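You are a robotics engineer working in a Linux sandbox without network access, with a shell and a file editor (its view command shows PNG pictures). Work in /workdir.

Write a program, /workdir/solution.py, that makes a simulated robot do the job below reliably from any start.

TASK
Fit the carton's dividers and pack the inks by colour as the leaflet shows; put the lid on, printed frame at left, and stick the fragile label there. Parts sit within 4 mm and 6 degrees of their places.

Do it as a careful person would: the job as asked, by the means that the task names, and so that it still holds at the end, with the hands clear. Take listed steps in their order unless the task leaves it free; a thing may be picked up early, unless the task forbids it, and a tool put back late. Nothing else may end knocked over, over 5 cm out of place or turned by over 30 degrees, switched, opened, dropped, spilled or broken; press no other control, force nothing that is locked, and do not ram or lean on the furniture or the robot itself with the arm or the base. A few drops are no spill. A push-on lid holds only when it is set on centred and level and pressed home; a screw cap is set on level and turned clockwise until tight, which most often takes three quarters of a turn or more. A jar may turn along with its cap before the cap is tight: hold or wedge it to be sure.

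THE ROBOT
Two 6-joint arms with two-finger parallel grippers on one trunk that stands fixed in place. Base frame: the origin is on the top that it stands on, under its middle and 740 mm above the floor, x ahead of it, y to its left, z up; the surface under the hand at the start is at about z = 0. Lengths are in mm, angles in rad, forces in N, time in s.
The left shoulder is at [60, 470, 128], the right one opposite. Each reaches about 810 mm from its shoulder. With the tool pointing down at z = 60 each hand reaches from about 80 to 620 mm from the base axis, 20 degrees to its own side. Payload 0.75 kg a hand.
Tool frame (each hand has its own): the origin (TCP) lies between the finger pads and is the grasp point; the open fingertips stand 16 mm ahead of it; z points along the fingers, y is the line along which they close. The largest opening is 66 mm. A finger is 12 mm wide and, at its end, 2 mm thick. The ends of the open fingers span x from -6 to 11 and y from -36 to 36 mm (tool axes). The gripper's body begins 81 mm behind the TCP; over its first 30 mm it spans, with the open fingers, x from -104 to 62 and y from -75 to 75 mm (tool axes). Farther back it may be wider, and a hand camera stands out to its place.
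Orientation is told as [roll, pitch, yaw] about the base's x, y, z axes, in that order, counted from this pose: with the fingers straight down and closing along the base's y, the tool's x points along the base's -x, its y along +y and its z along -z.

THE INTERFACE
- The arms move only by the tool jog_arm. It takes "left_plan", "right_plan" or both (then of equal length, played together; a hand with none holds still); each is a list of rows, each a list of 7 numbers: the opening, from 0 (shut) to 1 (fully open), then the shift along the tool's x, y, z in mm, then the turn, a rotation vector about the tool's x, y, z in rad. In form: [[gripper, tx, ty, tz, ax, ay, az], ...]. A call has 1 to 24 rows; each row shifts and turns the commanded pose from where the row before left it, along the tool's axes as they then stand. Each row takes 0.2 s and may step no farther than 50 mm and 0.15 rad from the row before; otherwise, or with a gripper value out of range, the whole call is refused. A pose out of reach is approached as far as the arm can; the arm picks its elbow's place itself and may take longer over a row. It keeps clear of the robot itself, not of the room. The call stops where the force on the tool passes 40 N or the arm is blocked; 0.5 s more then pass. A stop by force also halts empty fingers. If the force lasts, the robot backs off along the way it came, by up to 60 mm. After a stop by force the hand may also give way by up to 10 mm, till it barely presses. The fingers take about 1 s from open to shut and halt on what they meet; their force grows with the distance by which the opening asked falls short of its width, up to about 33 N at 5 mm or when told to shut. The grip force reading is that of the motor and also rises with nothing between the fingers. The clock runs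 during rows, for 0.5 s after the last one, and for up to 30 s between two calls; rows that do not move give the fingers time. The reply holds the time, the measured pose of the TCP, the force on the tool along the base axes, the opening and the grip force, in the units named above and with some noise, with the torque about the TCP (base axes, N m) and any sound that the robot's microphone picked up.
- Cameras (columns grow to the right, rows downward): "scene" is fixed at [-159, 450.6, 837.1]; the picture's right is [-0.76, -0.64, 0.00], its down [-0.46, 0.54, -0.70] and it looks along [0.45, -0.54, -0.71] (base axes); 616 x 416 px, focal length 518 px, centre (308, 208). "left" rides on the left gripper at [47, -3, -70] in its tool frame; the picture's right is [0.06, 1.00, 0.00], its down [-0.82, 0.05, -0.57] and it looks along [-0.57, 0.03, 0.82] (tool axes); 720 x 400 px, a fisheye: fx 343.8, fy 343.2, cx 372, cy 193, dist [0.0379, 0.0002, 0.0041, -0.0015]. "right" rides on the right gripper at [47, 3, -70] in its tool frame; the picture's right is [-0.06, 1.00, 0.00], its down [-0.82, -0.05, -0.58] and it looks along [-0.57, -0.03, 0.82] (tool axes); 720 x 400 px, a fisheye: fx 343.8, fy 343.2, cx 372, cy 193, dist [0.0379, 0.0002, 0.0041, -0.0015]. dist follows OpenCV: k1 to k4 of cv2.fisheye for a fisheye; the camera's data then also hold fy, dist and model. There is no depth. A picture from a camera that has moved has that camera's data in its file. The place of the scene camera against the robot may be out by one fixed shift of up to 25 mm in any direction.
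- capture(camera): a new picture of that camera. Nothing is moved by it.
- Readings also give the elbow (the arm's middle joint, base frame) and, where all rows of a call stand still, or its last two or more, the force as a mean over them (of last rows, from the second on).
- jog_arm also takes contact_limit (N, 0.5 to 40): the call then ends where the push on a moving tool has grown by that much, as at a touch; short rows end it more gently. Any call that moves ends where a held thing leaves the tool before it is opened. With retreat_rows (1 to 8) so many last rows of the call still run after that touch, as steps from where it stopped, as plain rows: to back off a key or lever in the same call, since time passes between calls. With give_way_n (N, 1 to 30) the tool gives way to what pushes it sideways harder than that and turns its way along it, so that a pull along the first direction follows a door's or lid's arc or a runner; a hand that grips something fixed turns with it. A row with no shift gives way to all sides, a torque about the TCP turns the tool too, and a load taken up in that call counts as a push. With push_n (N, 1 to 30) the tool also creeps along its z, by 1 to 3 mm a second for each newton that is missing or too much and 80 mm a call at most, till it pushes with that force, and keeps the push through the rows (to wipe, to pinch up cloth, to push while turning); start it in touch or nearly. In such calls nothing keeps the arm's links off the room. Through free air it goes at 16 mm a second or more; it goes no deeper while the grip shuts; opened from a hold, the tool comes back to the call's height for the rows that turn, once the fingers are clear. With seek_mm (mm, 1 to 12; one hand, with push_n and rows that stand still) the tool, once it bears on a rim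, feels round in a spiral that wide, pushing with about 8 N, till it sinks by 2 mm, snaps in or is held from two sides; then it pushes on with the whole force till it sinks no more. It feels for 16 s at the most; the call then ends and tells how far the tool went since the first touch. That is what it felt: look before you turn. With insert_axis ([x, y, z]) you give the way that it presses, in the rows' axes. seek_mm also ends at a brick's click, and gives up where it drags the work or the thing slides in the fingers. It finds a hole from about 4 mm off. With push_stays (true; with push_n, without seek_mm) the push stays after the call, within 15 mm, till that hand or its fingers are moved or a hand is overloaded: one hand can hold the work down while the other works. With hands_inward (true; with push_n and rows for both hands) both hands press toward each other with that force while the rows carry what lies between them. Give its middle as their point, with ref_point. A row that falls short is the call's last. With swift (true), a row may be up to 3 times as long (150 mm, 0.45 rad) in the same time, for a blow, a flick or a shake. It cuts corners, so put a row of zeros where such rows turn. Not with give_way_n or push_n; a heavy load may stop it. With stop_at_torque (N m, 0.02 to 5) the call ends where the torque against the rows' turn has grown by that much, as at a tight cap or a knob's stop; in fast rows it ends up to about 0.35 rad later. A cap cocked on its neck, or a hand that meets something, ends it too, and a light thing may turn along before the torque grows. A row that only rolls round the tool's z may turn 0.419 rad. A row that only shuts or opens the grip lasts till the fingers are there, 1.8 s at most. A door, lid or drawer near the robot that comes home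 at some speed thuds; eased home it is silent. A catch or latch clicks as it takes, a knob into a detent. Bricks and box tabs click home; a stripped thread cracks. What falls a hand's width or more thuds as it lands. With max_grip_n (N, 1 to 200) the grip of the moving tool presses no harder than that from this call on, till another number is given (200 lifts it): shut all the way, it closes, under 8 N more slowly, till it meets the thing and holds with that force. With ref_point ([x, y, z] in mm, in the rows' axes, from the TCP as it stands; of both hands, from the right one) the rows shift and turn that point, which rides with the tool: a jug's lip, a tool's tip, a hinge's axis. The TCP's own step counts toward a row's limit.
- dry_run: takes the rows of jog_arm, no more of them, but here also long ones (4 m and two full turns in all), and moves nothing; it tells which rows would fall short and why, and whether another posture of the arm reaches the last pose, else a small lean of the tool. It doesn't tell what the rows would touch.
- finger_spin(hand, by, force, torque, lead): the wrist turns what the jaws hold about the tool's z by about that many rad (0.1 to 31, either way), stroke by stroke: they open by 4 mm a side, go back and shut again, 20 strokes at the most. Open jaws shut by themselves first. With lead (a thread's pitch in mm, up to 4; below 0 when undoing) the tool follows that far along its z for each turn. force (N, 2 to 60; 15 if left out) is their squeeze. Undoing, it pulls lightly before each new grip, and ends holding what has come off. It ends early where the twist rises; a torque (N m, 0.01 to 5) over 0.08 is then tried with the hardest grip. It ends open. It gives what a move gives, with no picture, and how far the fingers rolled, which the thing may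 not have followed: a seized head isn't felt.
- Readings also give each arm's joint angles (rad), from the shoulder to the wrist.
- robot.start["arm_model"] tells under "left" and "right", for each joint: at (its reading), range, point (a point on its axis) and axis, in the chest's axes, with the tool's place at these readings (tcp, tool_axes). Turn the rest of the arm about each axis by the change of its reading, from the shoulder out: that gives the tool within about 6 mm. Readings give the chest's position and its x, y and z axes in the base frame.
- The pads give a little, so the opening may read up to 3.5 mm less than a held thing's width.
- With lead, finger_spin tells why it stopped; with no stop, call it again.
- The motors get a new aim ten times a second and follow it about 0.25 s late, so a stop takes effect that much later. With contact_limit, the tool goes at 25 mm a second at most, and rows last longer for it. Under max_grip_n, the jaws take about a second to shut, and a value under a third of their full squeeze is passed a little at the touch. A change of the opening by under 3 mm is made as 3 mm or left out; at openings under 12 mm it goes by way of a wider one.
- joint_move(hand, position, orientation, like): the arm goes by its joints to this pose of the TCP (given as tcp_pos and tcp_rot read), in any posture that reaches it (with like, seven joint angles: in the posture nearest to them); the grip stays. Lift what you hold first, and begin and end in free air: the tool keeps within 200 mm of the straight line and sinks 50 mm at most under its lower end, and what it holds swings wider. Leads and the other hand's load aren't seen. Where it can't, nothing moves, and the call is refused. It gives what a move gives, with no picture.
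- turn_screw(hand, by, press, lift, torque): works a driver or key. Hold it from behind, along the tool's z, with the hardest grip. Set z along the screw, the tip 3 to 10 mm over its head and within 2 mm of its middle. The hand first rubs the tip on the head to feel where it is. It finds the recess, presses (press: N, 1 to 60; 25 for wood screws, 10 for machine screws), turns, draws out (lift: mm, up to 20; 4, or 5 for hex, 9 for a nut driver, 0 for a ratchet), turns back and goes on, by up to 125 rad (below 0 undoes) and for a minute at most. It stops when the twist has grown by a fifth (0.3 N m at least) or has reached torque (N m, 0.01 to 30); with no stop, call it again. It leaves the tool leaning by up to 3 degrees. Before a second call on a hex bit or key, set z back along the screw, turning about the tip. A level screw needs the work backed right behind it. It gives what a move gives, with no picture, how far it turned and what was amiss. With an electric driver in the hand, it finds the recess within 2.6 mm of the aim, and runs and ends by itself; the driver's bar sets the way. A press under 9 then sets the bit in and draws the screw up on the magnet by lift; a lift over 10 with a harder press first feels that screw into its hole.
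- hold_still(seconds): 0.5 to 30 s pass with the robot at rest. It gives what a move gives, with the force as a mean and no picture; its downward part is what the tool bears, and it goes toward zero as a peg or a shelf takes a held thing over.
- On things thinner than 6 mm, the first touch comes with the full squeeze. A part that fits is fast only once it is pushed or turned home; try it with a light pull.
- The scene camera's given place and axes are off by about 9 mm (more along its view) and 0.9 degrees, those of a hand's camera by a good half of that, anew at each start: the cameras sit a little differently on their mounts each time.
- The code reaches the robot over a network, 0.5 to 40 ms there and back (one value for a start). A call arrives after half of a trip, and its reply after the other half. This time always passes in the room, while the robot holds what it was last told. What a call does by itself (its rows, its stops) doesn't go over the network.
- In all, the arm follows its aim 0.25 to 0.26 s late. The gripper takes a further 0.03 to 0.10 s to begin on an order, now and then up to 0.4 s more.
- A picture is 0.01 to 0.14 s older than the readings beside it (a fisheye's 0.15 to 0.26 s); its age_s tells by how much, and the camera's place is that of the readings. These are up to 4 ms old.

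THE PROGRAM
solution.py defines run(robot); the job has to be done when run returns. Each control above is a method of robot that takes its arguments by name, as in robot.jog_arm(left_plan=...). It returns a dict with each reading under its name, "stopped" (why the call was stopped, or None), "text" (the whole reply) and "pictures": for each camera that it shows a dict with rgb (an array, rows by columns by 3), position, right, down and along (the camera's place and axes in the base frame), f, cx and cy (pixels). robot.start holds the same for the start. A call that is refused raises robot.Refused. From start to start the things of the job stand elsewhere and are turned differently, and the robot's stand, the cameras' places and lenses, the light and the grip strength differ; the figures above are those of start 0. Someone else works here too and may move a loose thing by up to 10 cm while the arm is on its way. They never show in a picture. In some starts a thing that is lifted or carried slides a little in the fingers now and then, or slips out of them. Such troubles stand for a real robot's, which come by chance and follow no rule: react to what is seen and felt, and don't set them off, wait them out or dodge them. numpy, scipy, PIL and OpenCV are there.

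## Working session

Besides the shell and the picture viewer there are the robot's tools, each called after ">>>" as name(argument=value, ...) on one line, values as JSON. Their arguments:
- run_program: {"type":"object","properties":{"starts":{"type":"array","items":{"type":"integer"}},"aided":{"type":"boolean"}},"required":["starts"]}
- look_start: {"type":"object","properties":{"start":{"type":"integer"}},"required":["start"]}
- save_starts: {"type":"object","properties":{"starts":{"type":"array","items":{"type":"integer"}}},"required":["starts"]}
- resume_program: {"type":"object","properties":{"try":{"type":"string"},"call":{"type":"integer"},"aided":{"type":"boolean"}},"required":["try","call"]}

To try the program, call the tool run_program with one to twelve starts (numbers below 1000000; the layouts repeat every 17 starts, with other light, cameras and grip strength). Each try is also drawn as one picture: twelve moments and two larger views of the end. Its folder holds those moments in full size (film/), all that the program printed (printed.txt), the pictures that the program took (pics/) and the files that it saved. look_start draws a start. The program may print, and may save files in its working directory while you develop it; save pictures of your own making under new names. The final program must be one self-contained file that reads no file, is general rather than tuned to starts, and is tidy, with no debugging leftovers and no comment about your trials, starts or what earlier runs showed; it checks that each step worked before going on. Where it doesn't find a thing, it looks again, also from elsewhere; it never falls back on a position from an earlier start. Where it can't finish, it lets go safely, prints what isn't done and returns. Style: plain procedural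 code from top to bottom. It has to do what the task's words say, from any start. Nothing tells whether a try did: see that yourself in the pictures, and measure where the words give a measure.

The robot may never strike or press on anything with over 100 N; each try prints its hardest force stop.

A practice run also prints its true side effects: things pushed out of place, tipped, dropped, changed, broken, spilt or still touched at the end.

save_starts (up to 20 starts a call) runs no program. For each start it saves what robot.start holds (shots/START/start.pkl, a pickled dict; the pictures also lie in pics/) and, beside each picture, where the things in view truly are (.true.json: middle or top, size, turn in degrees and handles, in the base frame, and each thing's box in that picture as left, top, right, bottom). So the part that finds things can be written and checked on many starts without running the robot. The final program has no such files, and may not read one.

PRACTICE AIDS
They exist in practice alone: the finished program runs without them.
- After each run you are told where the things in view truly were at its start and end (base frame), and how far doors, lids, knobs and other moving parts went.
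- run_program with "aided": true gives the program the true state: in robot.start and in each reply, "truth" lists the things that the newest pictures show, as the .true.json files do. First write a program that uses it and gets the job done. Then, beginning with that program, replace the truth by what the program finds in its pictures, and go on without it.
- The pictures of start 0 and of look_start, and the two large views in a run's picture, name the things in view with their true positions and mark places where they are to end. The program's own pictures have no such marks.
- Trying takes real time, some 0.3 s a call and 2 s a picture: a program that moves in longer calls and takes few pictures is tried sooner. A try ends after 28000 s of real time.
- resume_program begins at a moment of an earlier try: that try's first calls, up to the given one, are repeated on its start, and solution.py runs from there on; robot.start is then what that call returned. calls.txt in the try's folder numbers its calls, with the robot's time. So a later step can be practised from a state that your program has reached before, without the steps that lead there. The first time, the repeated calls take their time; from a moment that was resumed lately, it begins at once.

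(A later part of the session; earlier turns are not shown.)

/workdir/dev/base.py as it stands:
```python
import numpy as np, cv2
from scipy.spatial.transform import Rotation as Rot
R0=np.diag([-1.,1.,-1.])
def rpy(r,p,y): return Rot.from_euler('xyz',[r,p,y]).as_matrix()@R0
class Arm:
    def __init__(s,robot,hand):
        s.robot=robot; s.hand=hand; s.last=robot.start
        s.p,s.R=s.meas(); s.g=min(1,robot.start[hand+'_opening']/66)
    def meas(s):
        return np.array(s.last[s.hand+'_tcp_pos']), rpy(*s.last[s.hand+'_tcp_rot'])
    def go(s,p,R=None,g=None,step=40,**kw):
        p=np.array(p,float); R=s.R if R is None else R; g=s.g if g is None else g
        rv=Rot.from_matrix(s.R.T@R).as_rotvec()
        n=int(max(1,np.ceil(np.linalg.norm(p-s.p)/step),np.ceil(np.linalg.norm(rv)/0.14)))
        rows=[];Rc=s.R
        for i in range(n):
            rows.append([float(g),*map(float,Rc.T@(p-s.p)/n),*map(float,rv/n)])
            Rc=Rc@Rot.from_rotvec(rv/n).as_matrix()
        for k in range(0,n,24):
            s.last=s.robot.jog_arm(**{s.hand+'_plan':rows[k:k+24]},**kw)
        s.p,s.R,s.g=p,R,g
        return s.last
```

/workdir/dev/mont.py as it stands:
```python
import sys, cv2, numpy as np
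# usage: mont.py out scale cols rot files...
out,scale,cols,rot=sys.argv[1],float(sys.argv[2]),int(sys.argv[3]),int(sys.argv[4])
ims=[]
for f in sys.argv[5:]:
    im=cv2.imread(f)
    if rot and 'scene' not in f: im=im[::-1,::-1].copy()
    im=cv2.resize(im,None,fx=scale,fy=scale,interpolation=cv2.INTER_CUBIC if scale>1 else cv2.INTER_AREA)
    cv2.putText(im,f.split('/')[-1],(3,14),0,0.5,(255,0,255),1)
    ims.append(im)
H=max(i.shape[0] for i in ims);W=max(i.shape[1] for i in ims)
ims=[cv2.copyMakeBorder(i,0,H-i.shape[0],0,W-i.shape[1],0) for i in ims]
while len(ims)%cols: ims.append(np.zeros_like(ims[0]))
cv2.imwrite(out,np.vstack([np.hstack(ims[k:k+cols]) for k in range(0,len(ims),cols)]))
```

```bash
cd /workdir; cat > dev/fk0.py <<'E'
import pickle,numpy as np
from scipy.spatial.transform import Rotation as Rot
from base import rpy
np.set_printoptions(precision=4,suppress=True,linewidth=200)
for s in (0,1,2,5,9):
  d=pickle.load(open(f'/workdir/shots/{s}/start.pkl','rb'))
  for h in('left','right'):
    m=d['arm_model'][h]
    # bring to zero configuration
    P=[np.array(p) for p in m['point']];A=[np.array(a) for a in m['axis']];tcp=np.array(m['tcp']);T=np.array(m['tool_axes']).T
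    for j in range(7):
        if j==2: continue
        R=Rot.from_rotvec(-m['at'][j]*A[j]/np.linalg.norm(A[j])).as_matrix()
        for k in range(j+1,7): P[k]=P[j]+R@(P[k]-P[j]);A[k]=R@A[k]
        tcp=P[j]+R@(tcp-P[j]);T=R@T
    print(s,h,[p.round(1).tolist() for p in P[3:]],tcp.round(1),[a.round(3).tolist() for a in A],T.round(3).tolist())
    pic=d['pictures'][h]
    Rt=rpy(*d[h+'_tcp_rot']);C=np.array([pic['right'],pic['down'],pic['along']]).T
    print('    cam in tool',Rt.T@(pic['position']-d[h+'_tcp_pos']),(Rt.T@C).T.ravel())
E
cd dev; python3 fk0.py
```

```text
0 left [[119.6, 470.0, 300.1], [119.6, 469.9, 500.0], [119.6, 470.0, 600.0], [119.6, 470.0, 704.8]] [119.6 470.  799.8] [[0.0, 0.0, -1.0], [0.0, 1.0, 0.0], [0.0, 0.0, 0.0], [0.0, 1.0, -0.0], [0.0, 0.0, -1.0], [0.0, 1.0, -0.0], [-0.0, -0.0, -1.0]] [[1.0, 0.001, -0.001], [-0.001, 1.0, 0.0], [0.001, -0.0, 1.0]]
    cam in tool [ 47.2228  -2.7896 -69.9212] [ 0.0597  0.9982 -0.001  -0.8173  0.0483 -0.5742 -0.5731  0.0351  0.8187]
0 right [[119.5, -470.0, 300.1], [119.6, -470.0, 500.1], [119.6, -470.1, 600.1], [119.6, -470.1, 704.8]] [ 119.6 -470.   799.9] [[0.0, 0.0, 1.0], [0.0, 1.0, 0.0], [0.0, 0.0, 0.0], [0.0, 1.0, -0.0], [-0.0, -0.0, 1.0], [0.0, 1.0, 0.0], [0.0, -0.0, 1.0]] [[1.0, -0.001, -0.001], [0.001, 1.0, -0.0], [0.001, 0.0, 1.0]]
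    cam in tool [ 47.1682   1.9    -69.4248] [-0.0588  0.9983 -0.0014 -0.8165 -0.0488 -0.5752 -0.5743 -0.0326  0.8179]
1 left [[119.6, 470.0, 300.0], [119.5, 470.0, 500.0], [119.5, 470.0, 600.0], [119.5, 470.0, 704.7]] [119.4 470.1 799.8] [[0.0, 0.0, -1.0], [0.0, 1.0, 0.0], [0.0, 0.0, 0.0], [0.0, 1.0, 0.0], [0.0, -0.0, -1.0], [0.0, 1.0, -0.0], [0.0, -0.0, -1.0]] [[1.0, 0.001, -0.001], [-0.001, 1.0, 0.0], [0.001, -0.0, 1.0]]
    cam in tool [ 47.254   -2.6982 -69.8092] [ 0.0596  0.9982  0.0012 -0.8168  0.0494 -0.5749 -0.5739  0.0334  0.8182]
1 right [[119.6, -470.0, 300.1], [119.6, -470.0, 500.1], [119.6, -469.9, 600.0], [119.6, -470.0, 704.8]] [ 119.6 -470.   799.8] [[0.0, 0.0, 1.0], [0.0, 1.0, 0.0], [0.0, 0.0, 0.0], [0.0, 1.0, -0.0], [0.0, 0.0, 1.0], [0.0, 1.0, 0.0], [0.0, -0.0, 1.0]] [[1.0, -0.001, -0.001], [0.001, 1.0, -0.0], [0.001, -0.0, 1.0]]
    cam in tool [ 47.5705   3.3357 -69.6382] [-0.0605  0.9982  0.0014 -0.8167 -0.0487 -0.5749 -0.5738 -0.036   0.8182]
2 left [[119.6, 470.0, 300.0], [119.6, 470.0, 500.0], [119.6, 470.0, 599.9], [119.7, 470.0, 704.7]] [119.6 470.  799.7] [[0.0, 0.0, -1.0], [-0.0, 1.0, 0.0], [0.0, 0.0, 0.0], [-0.0, 1.0, -0.0], [-0.0, -0.0, -1.0], [-0.0, 1.0, 0.0], [-0.0, 0.0, -1.0]] [[1.0, 0.001, -0.001], [-0.001, 1.0, -0.0], [0.001, 0.0, 1.0]]
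    cam in tool [ 47.1525  -2.644  -69.768 ] [ 0.0583  0.9983  0.0015 -0.8165  0.0487 -0.5753 -0.5743  0.0323  0.8181]
2 right [[119.6, -470.0, 300.0], [119.6, -470.0, 500.0], [119.6, -470.0, 600.0], [119.6, -470.0, 704.7]] [ 119.6 -470.   799.7] [[0.0, 0.0, 1.0], [0.0, 1.0, 0.0], [0.0, 0.0, 0.0], [0.0, 1.0, -0.0], [0.0, 0.0, 1.0], [0.0, 1.0, -0.0], [0.0, 0.0, 1.0]] [[1.0, -0.001, -0.001], [0.001, 1.0, 0.0], [0.001, -0.0, 1.0]]
    cam in tool [ 46.8529   3.2129 -69.5814] [-0.0616  0.9981 -0.0005 -0.8164 -0.0507 -0.5753 -0.5742 -0.035   0.8179]
5 left [[119.5, 470.0, 300.1], [119.5, 470.0, 500.1], [119.6, 470.0, 600.1], [119.5, 470.0, 704.8]] [119.4 470.  799.8] [[0.0, 0.0, -1.0], [-0.0, 1.0, 0.0], [0.0, 0.0, 0.0], [-0.0, 1.0, -0.0], [-0.0, 0.0, -1.0], [-0.0, 1.0, 0.0], [-0.0, 0.0, -1.0]] [[1.0, 0.001, -0.001], [-0.001, 1.0, -0.0], [0.001, 0.0, 1.0]]
    cam in tool [ 47.3387  -2.7383 -69.716 ] [ 0.0592  0.9982 -0.0007 -0.8181  0.0482 -0.5731 -0.572   0.0345  0.8195]
5 right [[119.6, -470.0, 300.0], [119.5, -470.0, 500.0], [119.6, -470.0, 600.0], [119.6, -470.0, 704.7]] [ 119.5 -470.   799.7] [[0.0, 0.0, 1.0], [0.0, 1.0, 0.0], [0.0, 0.0, 0.0], [0.0, 1.0, 0.0], [-0.0, 0.0, 1.0], [0.0, 1.0, -0.0], [-0.0, 0.0, 1.0]] [[1.0, -0.001, -0.001], [0.001, 1.0, 0.0], [0.001, -0.0, 1.0]]
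    cam in tool [ 47.8653   2.459  -69.5629] [-0.0606  0.9982  0.0003 -0.8172 -0.0493 -0.5743 -0.5732 -0.035   0.8186]
9 left [[119.5, 470.0, 300.0], [119.5, 470.0, 500.0], [119.5, 470.0, 600.0], [119.6, 469.9, 704.8]] [119.4 470.  799.8] [[0.0, 0.0, -1.0], [0.0, 1.0, 0.0], [0.0, 0.0, 0.0], [0.0, 1.0, -0.0], [0.0, 0.0, -1.0], [-0.0, 1.0, 0.0], [0.0, 0.0, -1.0]] [[1.0, 0.001, -0.001], [-0.001, 1.0, -0.0], [0.001, 0.0, 1.0]]
    cam in tool [ 47.2705  -2.8609 -69.8063] [ 0.0614  0.9981 -0.0003 -0.8169  0.05   -0.5745 -0.5733  0.0356  0.8185]
9 right [[119.5, -470.0, 300.0], [119.5, -470.0, 500.1], [119.4, -470.0, 600.1], [119.4, -470.0, 704.9]] [ 119.2 -470.   799.9] [[0.0, 0.0, 1.0], [0.0, 1.0, 0.0], [0.0, 0.0, 0.0], [0.0, 1.0, -0.0], [-0.0, 0.0, 1.0], [0.0, 1.0, -0.0], [-0.0, 0.0, 1.0]] [[1.0, -0.001, -0.001], [0.001, 1.0, 0.0], [0.001, 0.0, 1.0]]
    cam in tool [ 47.9737   2.402  -69.313 ] [-0.0597  0.9983 -0.0001 -0.817  -0.0489 -0.5746 -0.5735 -0.0342  0.8184]
```

```bash
cd /workdir; cat >> dev/base.py <<'E'

def rx(a): return Rot.from_rotvec([a,0,0]).as_matrix()
def ry(a): return Rot.from_rotvec([0,a,0]).as_matrix()
def rz(a): return Rot.from_rotvec([0,0,a]).as_matrix()
SIDE={'left':-1,'right':1}
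LO=np.array([-3.054,-1.815,0.035,-3.054,-1.832,-3.054]);HI=np.array([3.054,1.221,3.106,3.054,2.199,3.054])
def shoulder(h): return np.array([60.,-470.*SIDE[h],128.])
def joints(r,h):
    s=SIDE[h]; return np.array(r[h+'_joint angles'])[[0,1,3,4,5,6]]*[s,1,1,s,1,s]
def fk(h,q):
    A=rz(q[0])@ry(q[1]); p=shoulder(h)+A@[59.55,0,300]; A=A@ry(q[2]); p=p+A[:,2]*300
    R=A@rz(q[3])@ry(q[4])@rz(q[5]); return p+R[:,2]*199.8,R
def ik(h,p,R):
    w=np.array(p)-R[:,2]*199.8-shoulder(h); q0=np.arctan2(w[1],w[0]); r=np.hypot(w[0],w[1]); d=np.linalg.norm(w)
    a=np.hypot(59.55,300); off=np.arctan2(59.55,300); c=(d*d-a*a-9e4)/(600*a)
    if abs(c)>1: return None
    e=np.arccos(c); q1=np.arctan2(r,w[2])-np.arctan2(300*np.sin(e),a+300*np.cos(e))-off; q2=e+off
    M=(rz(q0)@ry(q1+q2)).T@R
    q=np.array([q0,q1,q2,np.arctan2(M[1,2],M[0,2]),np.arccos(np.clip(M[2,2],-1,1)),np.arctan2(M[2,1],-M[2,0])])
    return q if np.all((q>LO)&(q<HI)) else None
CAMT={'left':np.array([47.25,-2.75,-69.8]),'right':np.array([47.25,2.75,-69.8])}
def _c(s):
    M=np.array([[-0.06*s,0.9982,0],[-0.817,-0.049*s,-0.5746],[-0.5736,-0.0345*s,0.8184]]).T
    return Rot.from_matrix(M).as_matrix()
CAMR={h:_c(SIDE[h]) for h in SIDE}
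def view_pose(h,target,dist,az,tilt):
    """tool pose whose camera looks at target from dist; az heading, tilt of the TOOL from vertical (outward +)"""
    R=rpy(0,-tilt,az); c=np.array(target)-dist*(R@CAMR[h])[:,2]
    return c-R@CAMT[h],R
E
cat > solution.py <<'E'
import sys,os,time
sys.path.insert(0,'/workdir/dev')
def run(robot):
    from base import Arm,rpy,np,view_pose,ik,fk,joints
    np.set_printoptions(precision=3,suppress=True,linewidth=200)
    L=Arm(robot,'left'); R=Arm(robot,'right')
    def shot(A,t,d,az,tilt,g=1,via=None):
        p,Rr=view_pose(A.hand,t,d,np.radians(az),np.radians(tilt))
        if ik(A.hand,p,Rr) is None: print('unreach',t,d,az,tilt); return
        if via: A.go([A.p[0],A.p[1],via]); A.go([p[0],p[1],via],Rr,g)
        r=A.go(p,Rr,g); robot.hold_still(seconds=0.5); robot.capture(camera=A.hand)
        print(t,d,az,tilt,p,r['stopped'],fk(A.hand,joints(r,A.hand))[0]-r[A.hand+'_tcp_pos'])
    shot(R,[360,-70,40],150,11,-10,via=250)
    shot(R,[360,-70,40],135,11,10)
    shot(R,[272,-87,40],200,101,0)
    shot(R,[272,-87,40],200,101,0,g=0)
    shot(R,[272,-87,40],200,101,0,g=0.36)
    shot(R,[415,-12,75],140,70,10,via=200)
    shot(R,[415,-12,75],150,80,50)
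    shot(R,[415,-12,75],150,10,0,via=200)
    shot(R,[281,-265,50],190,30,40,via=200)
    R.go([300,-300,250],rpy(0,0,0))
    shot(L,[300,235,40],160,0,10,via=200)
    shot(L,[372,235,40],160,0,10)
    shot(L,[258,235,30],180,0,35)
    shot(L,[300,235,40],190,-90,0,via=200)
    shot(L,[585,292,40],220,-30,20,via=200)
E
```

```text
(no output)
```

>>> run_program(starts=[0])

```text
start 0: the program ran to its end; ended at 61 s after 57 calls; force stops 0; side effects: none; picture: runs/005_start0/film.png
truly, at the start (base frame, mm): shallow carton middle [272.0, -87.0, 31.0], turned -169.0 degrees; long divider middle [372.0, 235.0, 29.0], turned -90.0 degrees; short divider middle [334.0, 235.0, 29.0], turned -90.0 degrees; short divider middle [296.0, 235.0, 29.0], turned -90.0 degrees; short divider middle [258.0, 235.0, 29.0], turned -90.0 degrees; red ink bottle middle [299.0, -437.0, 39.0], turned 81.0 degrees; yellow ink bottle middle [173.0, -299.0, 39.0], turned -73.0 degrees; green ink bottle middle [92.0, -43.0, 39.0], turned 1.0 degrees; blue ink bottle middle [489.0, -151.0, 39.0], turned -26.0 degrees; green ink bottle middle [281.0, -265.0, 39.0], turned 112.0 degrees; blue ink bottle middle [388.0, -255.0, 39.0], turned 129.0 degrees; red ink bottle middle [225.0, -364.0, 39.0], turned -95.0 degrees; yellow ink bottle middle [494.0, -350.0, 39.0], turned -168.0 degrees; carton lid middle [585.0, 292.0, 38.0], turned -162.0 degrees; fragile label middle [442.0, -12.0, 75.0], turned -86.0 degrees; corner post middle [515.0, 472.0, 50.0], turned -90.0 degrees
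truly, at the end (base frame, mm): shallow carton middle [273.0, -88.0, 31.0], turned -170.0 degrees; long divider middle [372.0, 235.0, 29.0], turned -90.0 degrees; short divider middle [334.0, 235.0, 29.0], turned -90.0 degrees; short divider middle [296.0, 235.0, 29.0], turned -90.0 degrees; short divider middle [258.0, 235.0, 29.0], turned -90.0 degrees; red ink bottle middle [299.0, -437.0, 39.0], turned 81.0 degrees; yellow ink bottle middle [173.0, -304.0, 39.0], turned -76.0 degrees; green ink bottle middle [92.0, -43.0, 39.0], turned 1.0 degrees; blue ink bottle middle [489.0, -151.0, 39.0], turned -26.0 degrees; green ink bottle middle [281.0, -265.0, 39.0], turned 112.0 degrees; blue ink bottle middle [388.0, -255.0, 39.0], turned 129.0 degrees; red ink bottle middle [225.0, -364.0, 39.0], turned -95.0 degrees; yellow ink bottle middle [494.0, -350.0, 39.0], turned -168.0 degrees; carton lid middle [585.0, 292.0, 38.0], turned -162.0 degrees; fragile label middle [442.0, -12.0, 75.0], turned -86.0 degrees; corner post middle [515.0, 472.0, 50.0], turned -90.0 degrees
[360, -70, 40] 150 11 -10 [331.07  -73.155  98.894] None [0.482 0.158 0.361]
[360, -70, 40] 135 11 10 [323.523 -75.149  74.828] None [-0.209 -0.602 -0.449]
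[272, -87, 40] 200 101 0 [ 280.802 -154.017  133.885] None [-0.247  0.226 -0.371]
[272, -87, 40] 200 101 0 [ 280.802 -154.017  133.885] None [-0.585  0.099 -0.066]
[272, -87, 40] 200 101 0 [ 280.802 -154.017  133.885] None [-0.585  0.299 -0.166]
[415, -12, 75] 140 70 10 [399.255 -49.182 113.36 ] None [ 0.462 -0.12   0.419]
[415, -12, 75] 150 80 50 [401.239 -76.088  79.332] None [-0.094  0.204 -0.062]
[415, -12, 75] 150 10 0 [376.382 -16.349 127.964] None [-0.228 -0.193  0.242]
[281, -265, 50] 190 30 40 [ 190.439 -312.894   75.972] None [0.162 0.326 0.37 ]
[300, 235, 40] 160 0 10 [245.536 232.232  92.488] None [ 0.159  0.055 -0.345]
[372, 235, 40] 160 0 10 [317.536 232.232  92.488] None [-0.091 -0.257  0.252]
[258, 235, 30] 180 0 35 [167.671 231.542  61.381] None [-0.14  -0.115 -0.301]
[300, 235, 40] 190 -90 0 [296.197 296.73  125.701] None [ 0.159 -0.011  0.168]
[585, 292, 40] 220 -30 20 [485.686 343.753 116.607] None [-0.196  0.571 -0.844]
```

```bash
cd /workdir; ls runs/005_start0/pics/*.png; P=runs/005_start0/pics; python3 dev/mont.py view/a.png 1.3 2 1 $(ls $P/*right.png | tail -n +2 | head -8);  python3 dev/mont.py view/b.png 1.3 2 1 $(ls $P/*right.png | tail -n +10) $(ls $P/*left.png | tail -n +2)
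```

```text
runs/005_start0/pics/000_left.png
runs/005_start0/pics/000_right.png
runs/005_start0/pics/000_scene.png
runs/005_start0/pics/006_right.png
runs/005_start0/pics/009_right.png
runs/005_start0/pics/013_right.png
runs/005_start0/pics/016_right.png
runs/005_start0/pics/020_right.png
runs/005_start0/pics/025_right.png
runs/005_start0/pics/029_right.png
runs/005_start0/pics/035_right.png
runs/005_start0/pics/041_right.png
runs/005_start0/pics/048_left.png
runs/005_start0/pics/052_left.png
runs/005_start0/pics/055_left.png
runs/005_start0/pics/061_left.png
runs/005_start0/pics/067_left.png
```

View /workdir/view/a.png

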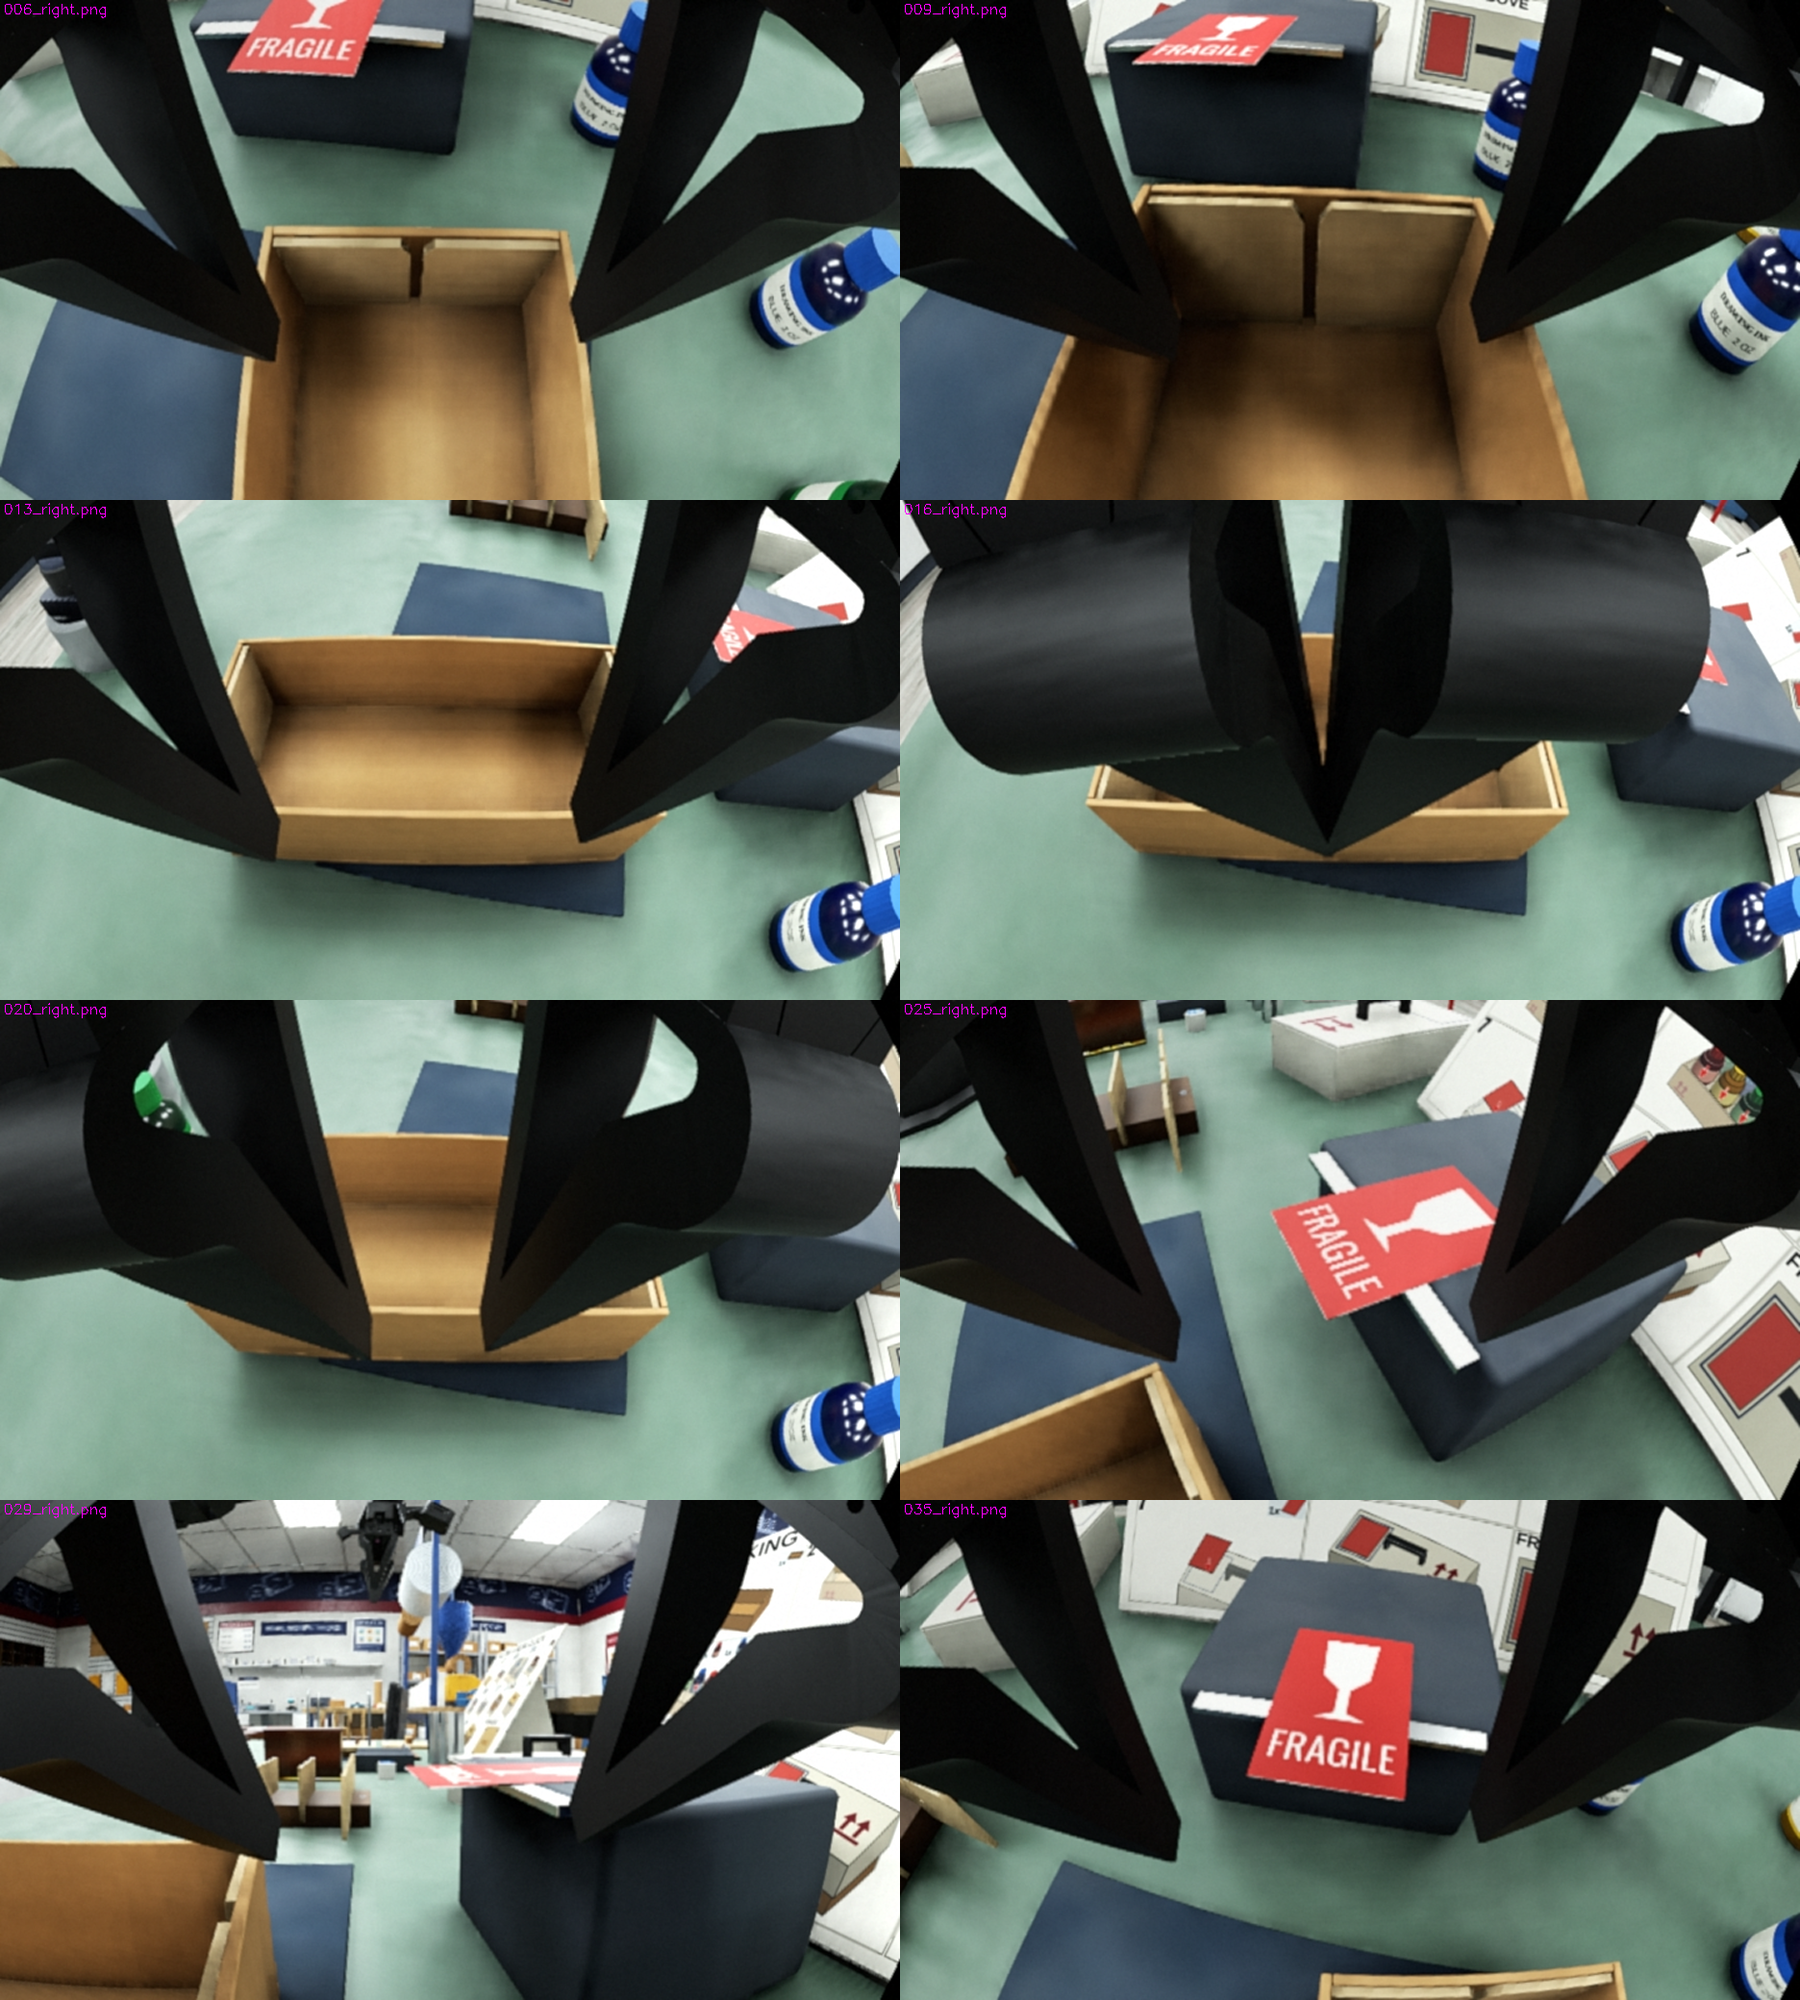

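View /workdir/view/b.png

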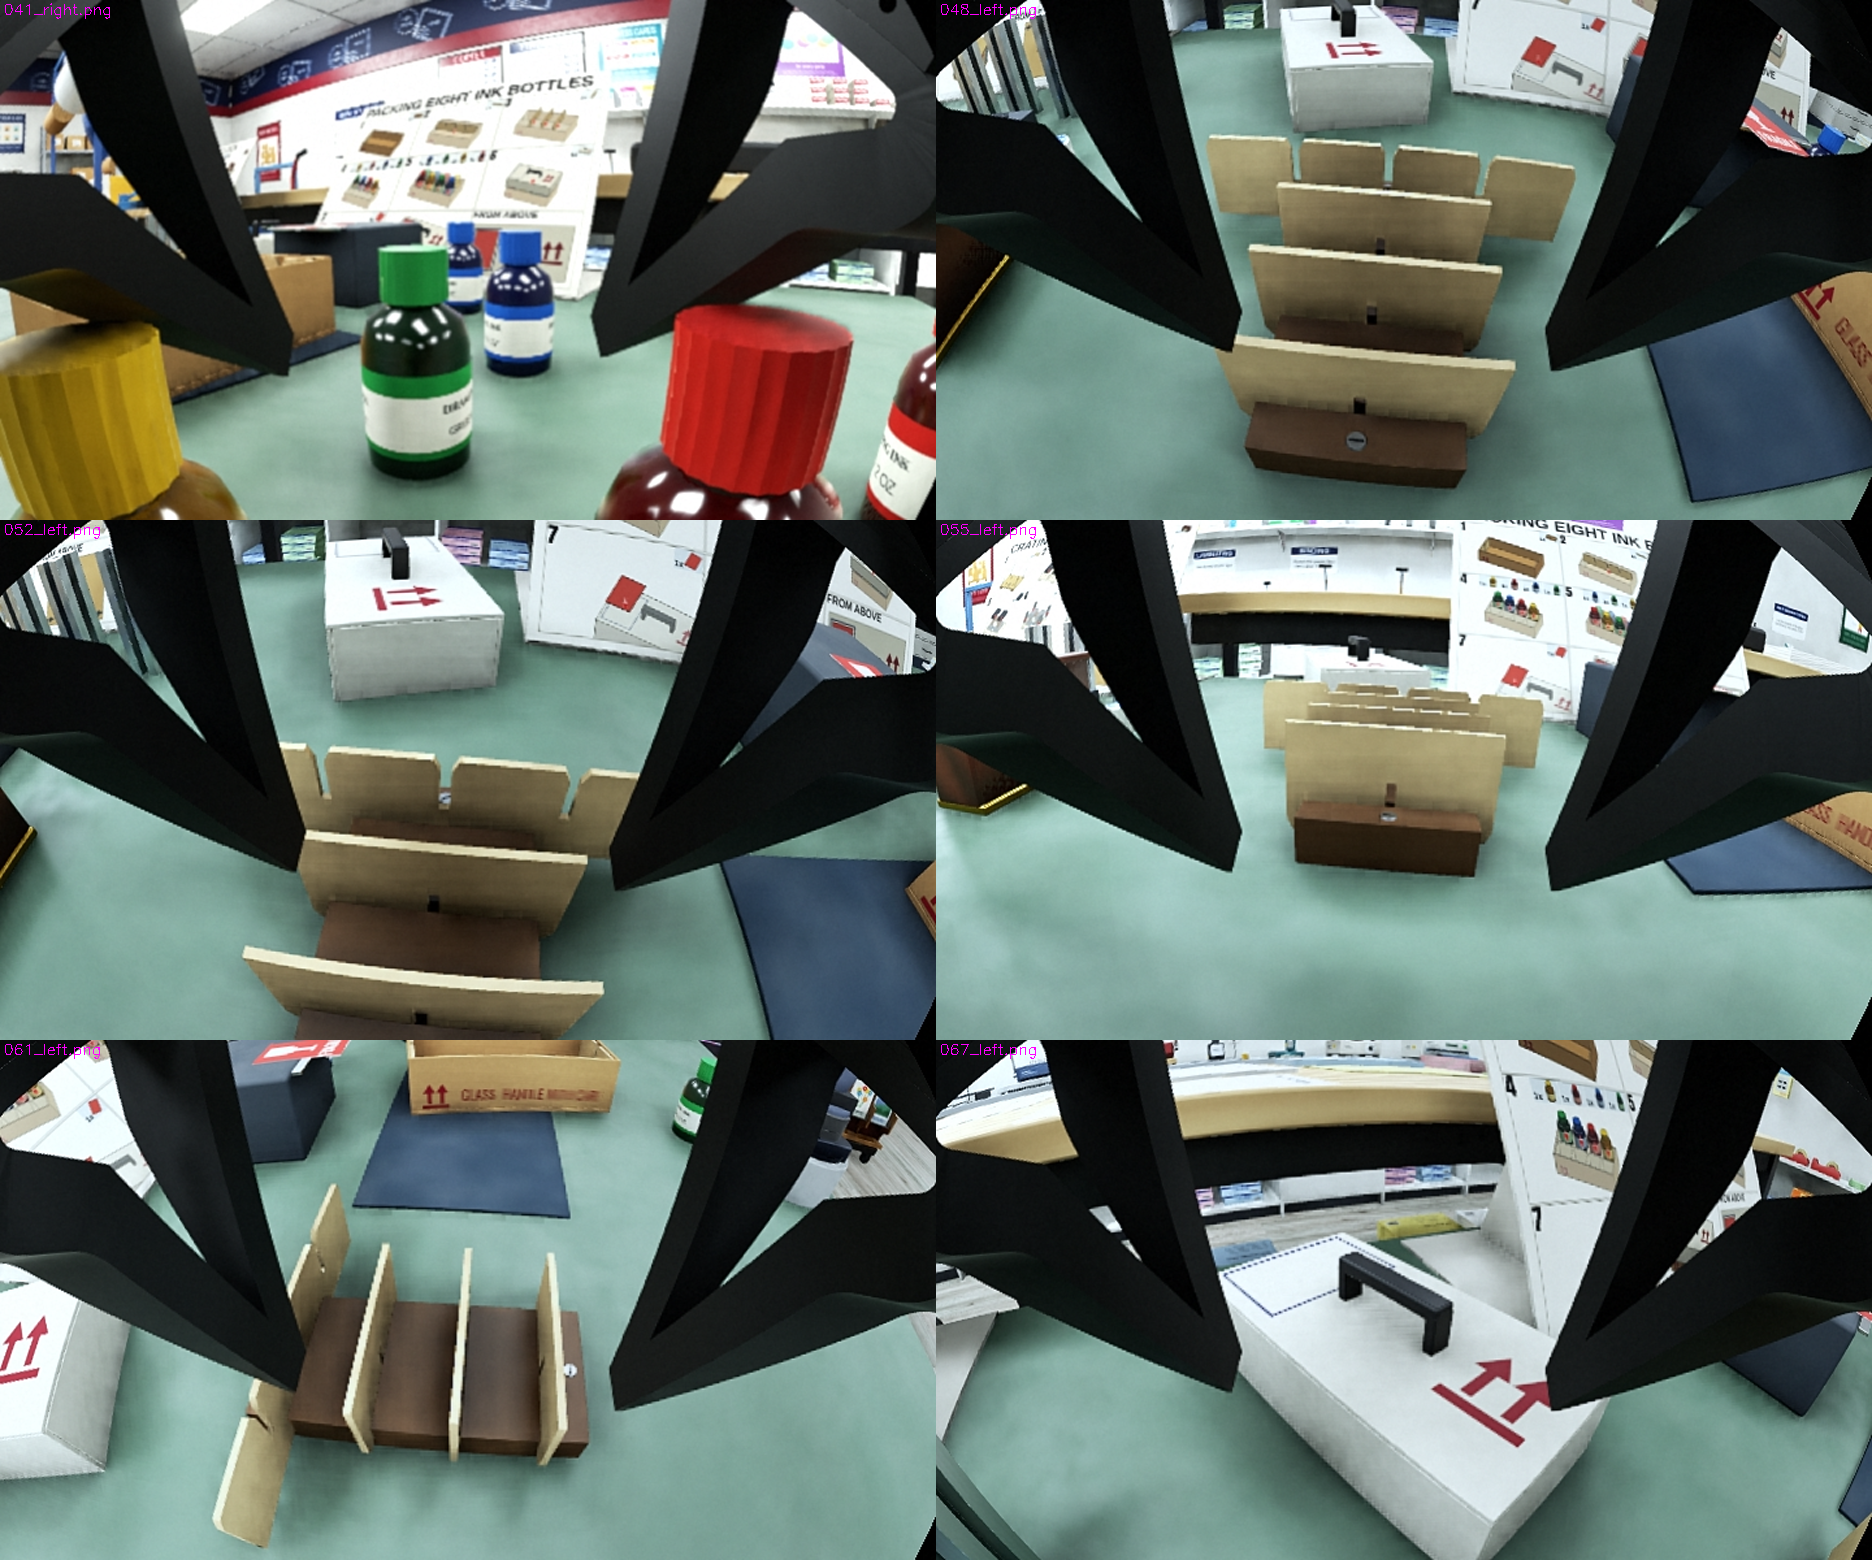

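```bash
cd /workdir; python3 dev/mont.py view/a.png 0.62 4 1 $(for s in 1 3 4 6 7 8 9 10 12 14 15 16; do echo shots/$s/pics/000_left.png shots/$s/pics/000_right.png; done)
```

```text
(no output)
```

View /workdir/view/a.png

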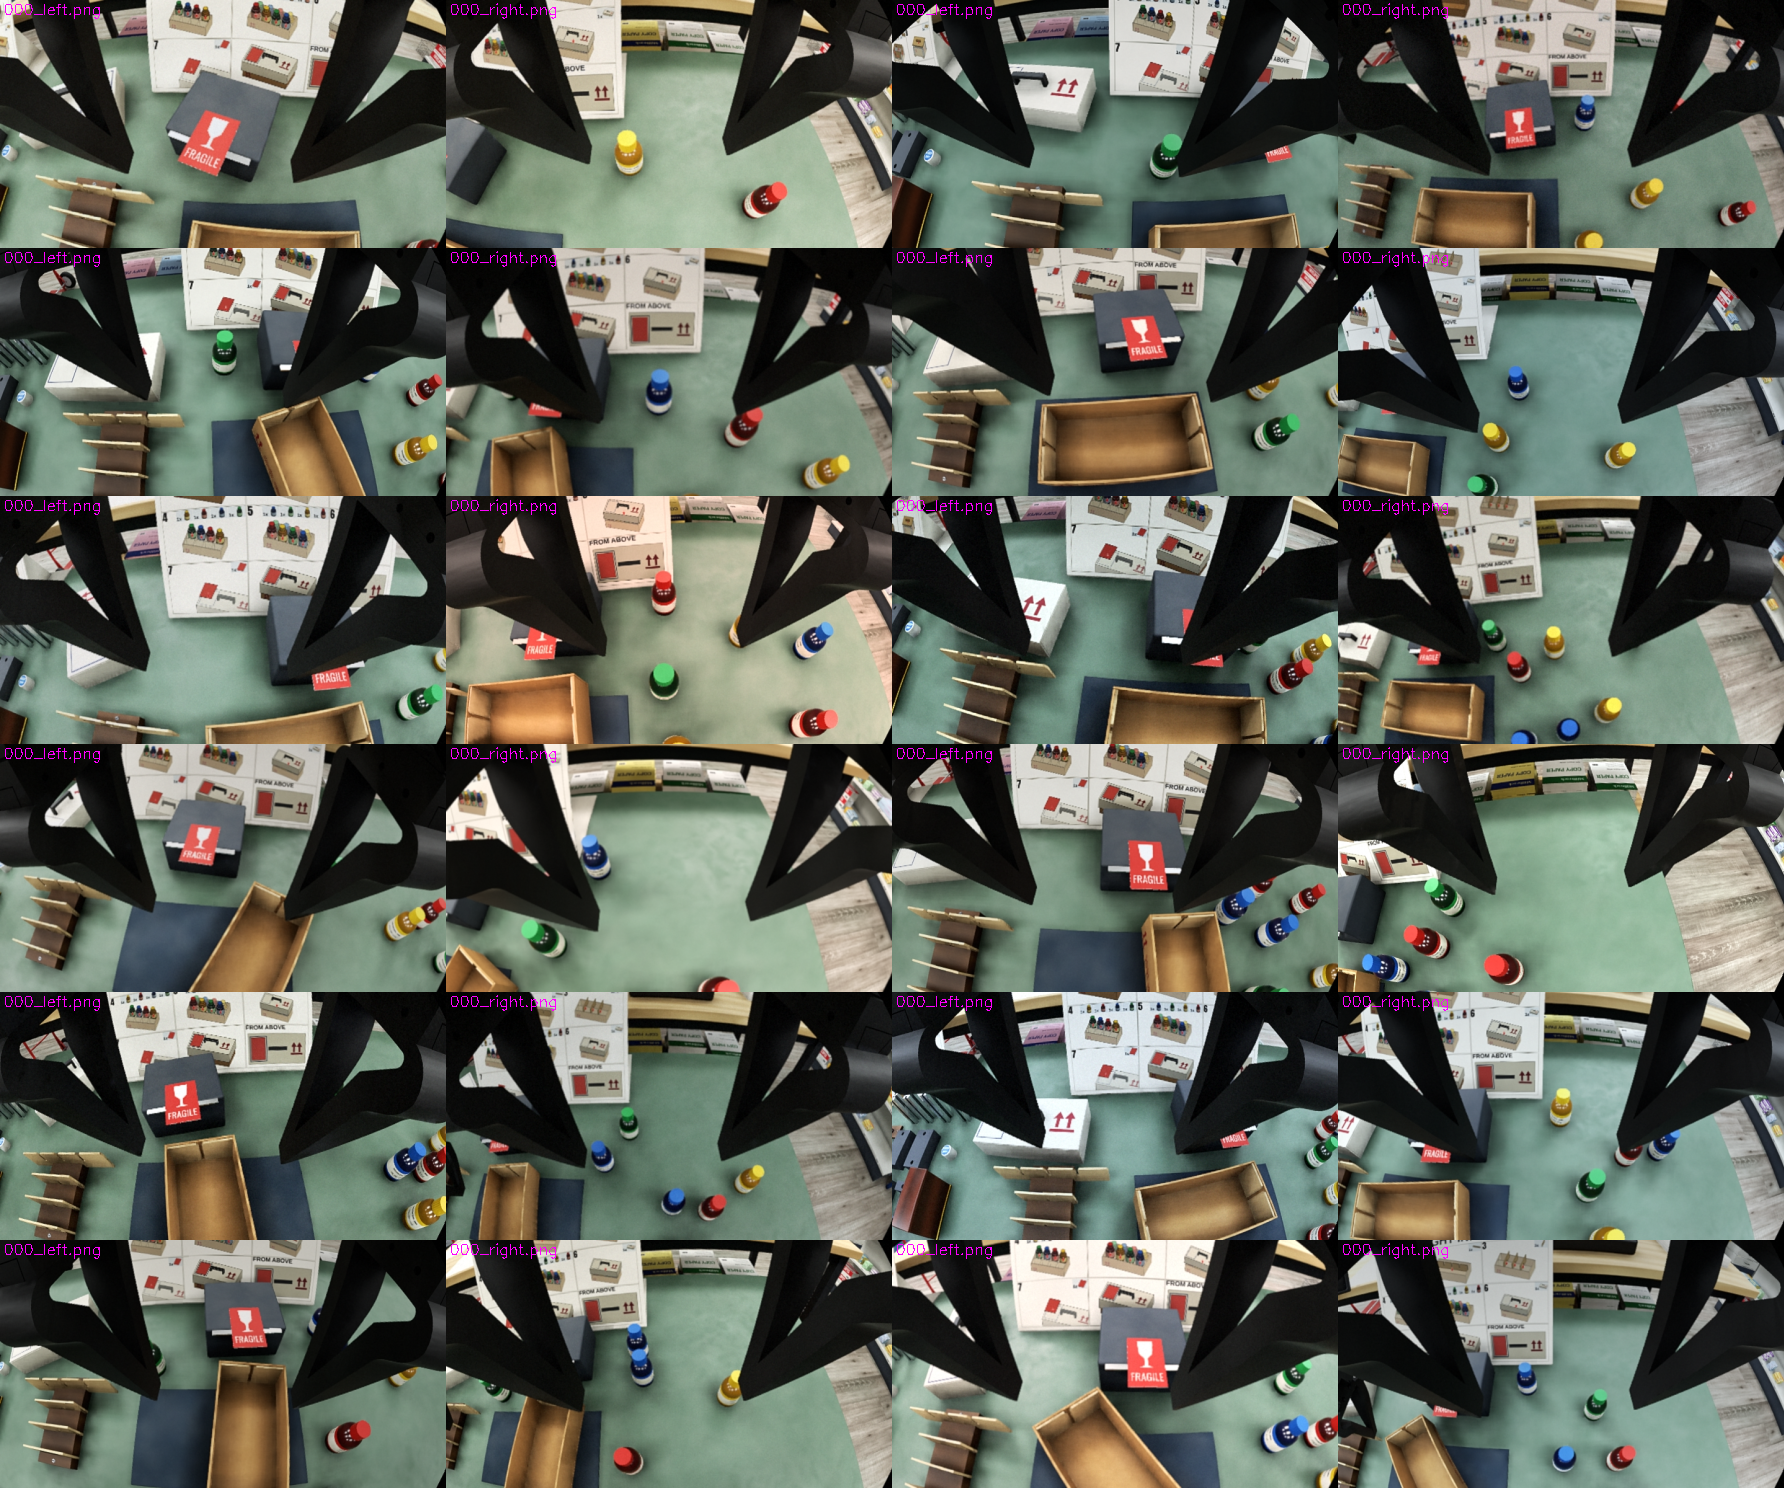

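```bash
cd /workdir; cat > solution.py <<'E'
import sys,os,time,pickle
sys.path.insert(0,'/workdir/dev')
def run(robot):
    from base import Arm,rpy,np,view_pose,ik,fk,joints,shoulder,SIDE,rx
    np.set_printoptions(precision=3,suppress=True,linewidth=200)
    A={h:Arm(robot,h) for h in('left','right')}
    T=robot.start['truth']
    if isinstance(T,dict): print(T.keys())
    T=T['things'] if isinstance(T,dict) else T
    c=[t['centre'] for t in T if t['name']=='shallow carton'][0]
    rng=np.random.default_rng(1); out=[]
    for h in A:
        A[h].go(A[h].p+[0,0,40]); A[h].go([300,-400*SIDE[h],280],rpy(0,0,0))
    for h in A:
        a=A[h]; n=0
        for g in (1,.75,.5,.25,0.05,0,1):
            a.go(a.p,g=g); r=robot.hold_still(seconds=1); p=robot.capture(camera=h)['pictures'][h]
            out.append(dict(hand=h,r={k:v for k,v in r.items() if k not in('pictures','truth')},pic=p,kind='fingers'))
        while n<30:
            t=np.array(c)+[rng.uniform(-40,40),rng.uniform(-130,30)*SIDE[h],0]
            az=rng.uniform(-100,100)+SIDE[h]*35; tilt=rng.uniform(-25,20)
            p,R=view_pose(h,t,rng.uniform(190,330),np.radians(az),np.radians(tilt))
            q=ik(h,p,R)
            if q is None or q[2]<0.45 or p[2]<135 or p[0]<170 or p[0]>420 or abs(q[3])>1.0: continue
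            if any(ik(h,a.p+(p-a.p)*f,a.R@__import__('scipy').spatial.transform.Rotation.from_rotvec(f*__import__('scipy').spatial.transform.Rotation.from_matrix(a.R.T@R).as_rotvec()).as_matrix()) is None for f in np.linspace(0,1,12)): continue
            r=a.go(p,R); 
            if r['stopped'] or 'out of reach' in r['text']: print('STOP',r['text']); a.p,a.R=a.meas()
            r=robot.hold_still(seconds=1); pic=robot.capture(camera=h)['pictures'][h]
            out.append(dict(hand=h,r={k:v for k,v in r.items() if k not in('pictures','truth')},pic=pic,kind='view',cmd=q)); n+=1
        a.go([300,-400*SIDE[h],280],rpy(0,0,0))
    pickle.dump(dict(shots=out,truth=T),open('data.pkl','wb'))
E
```

```text
(no output)
```

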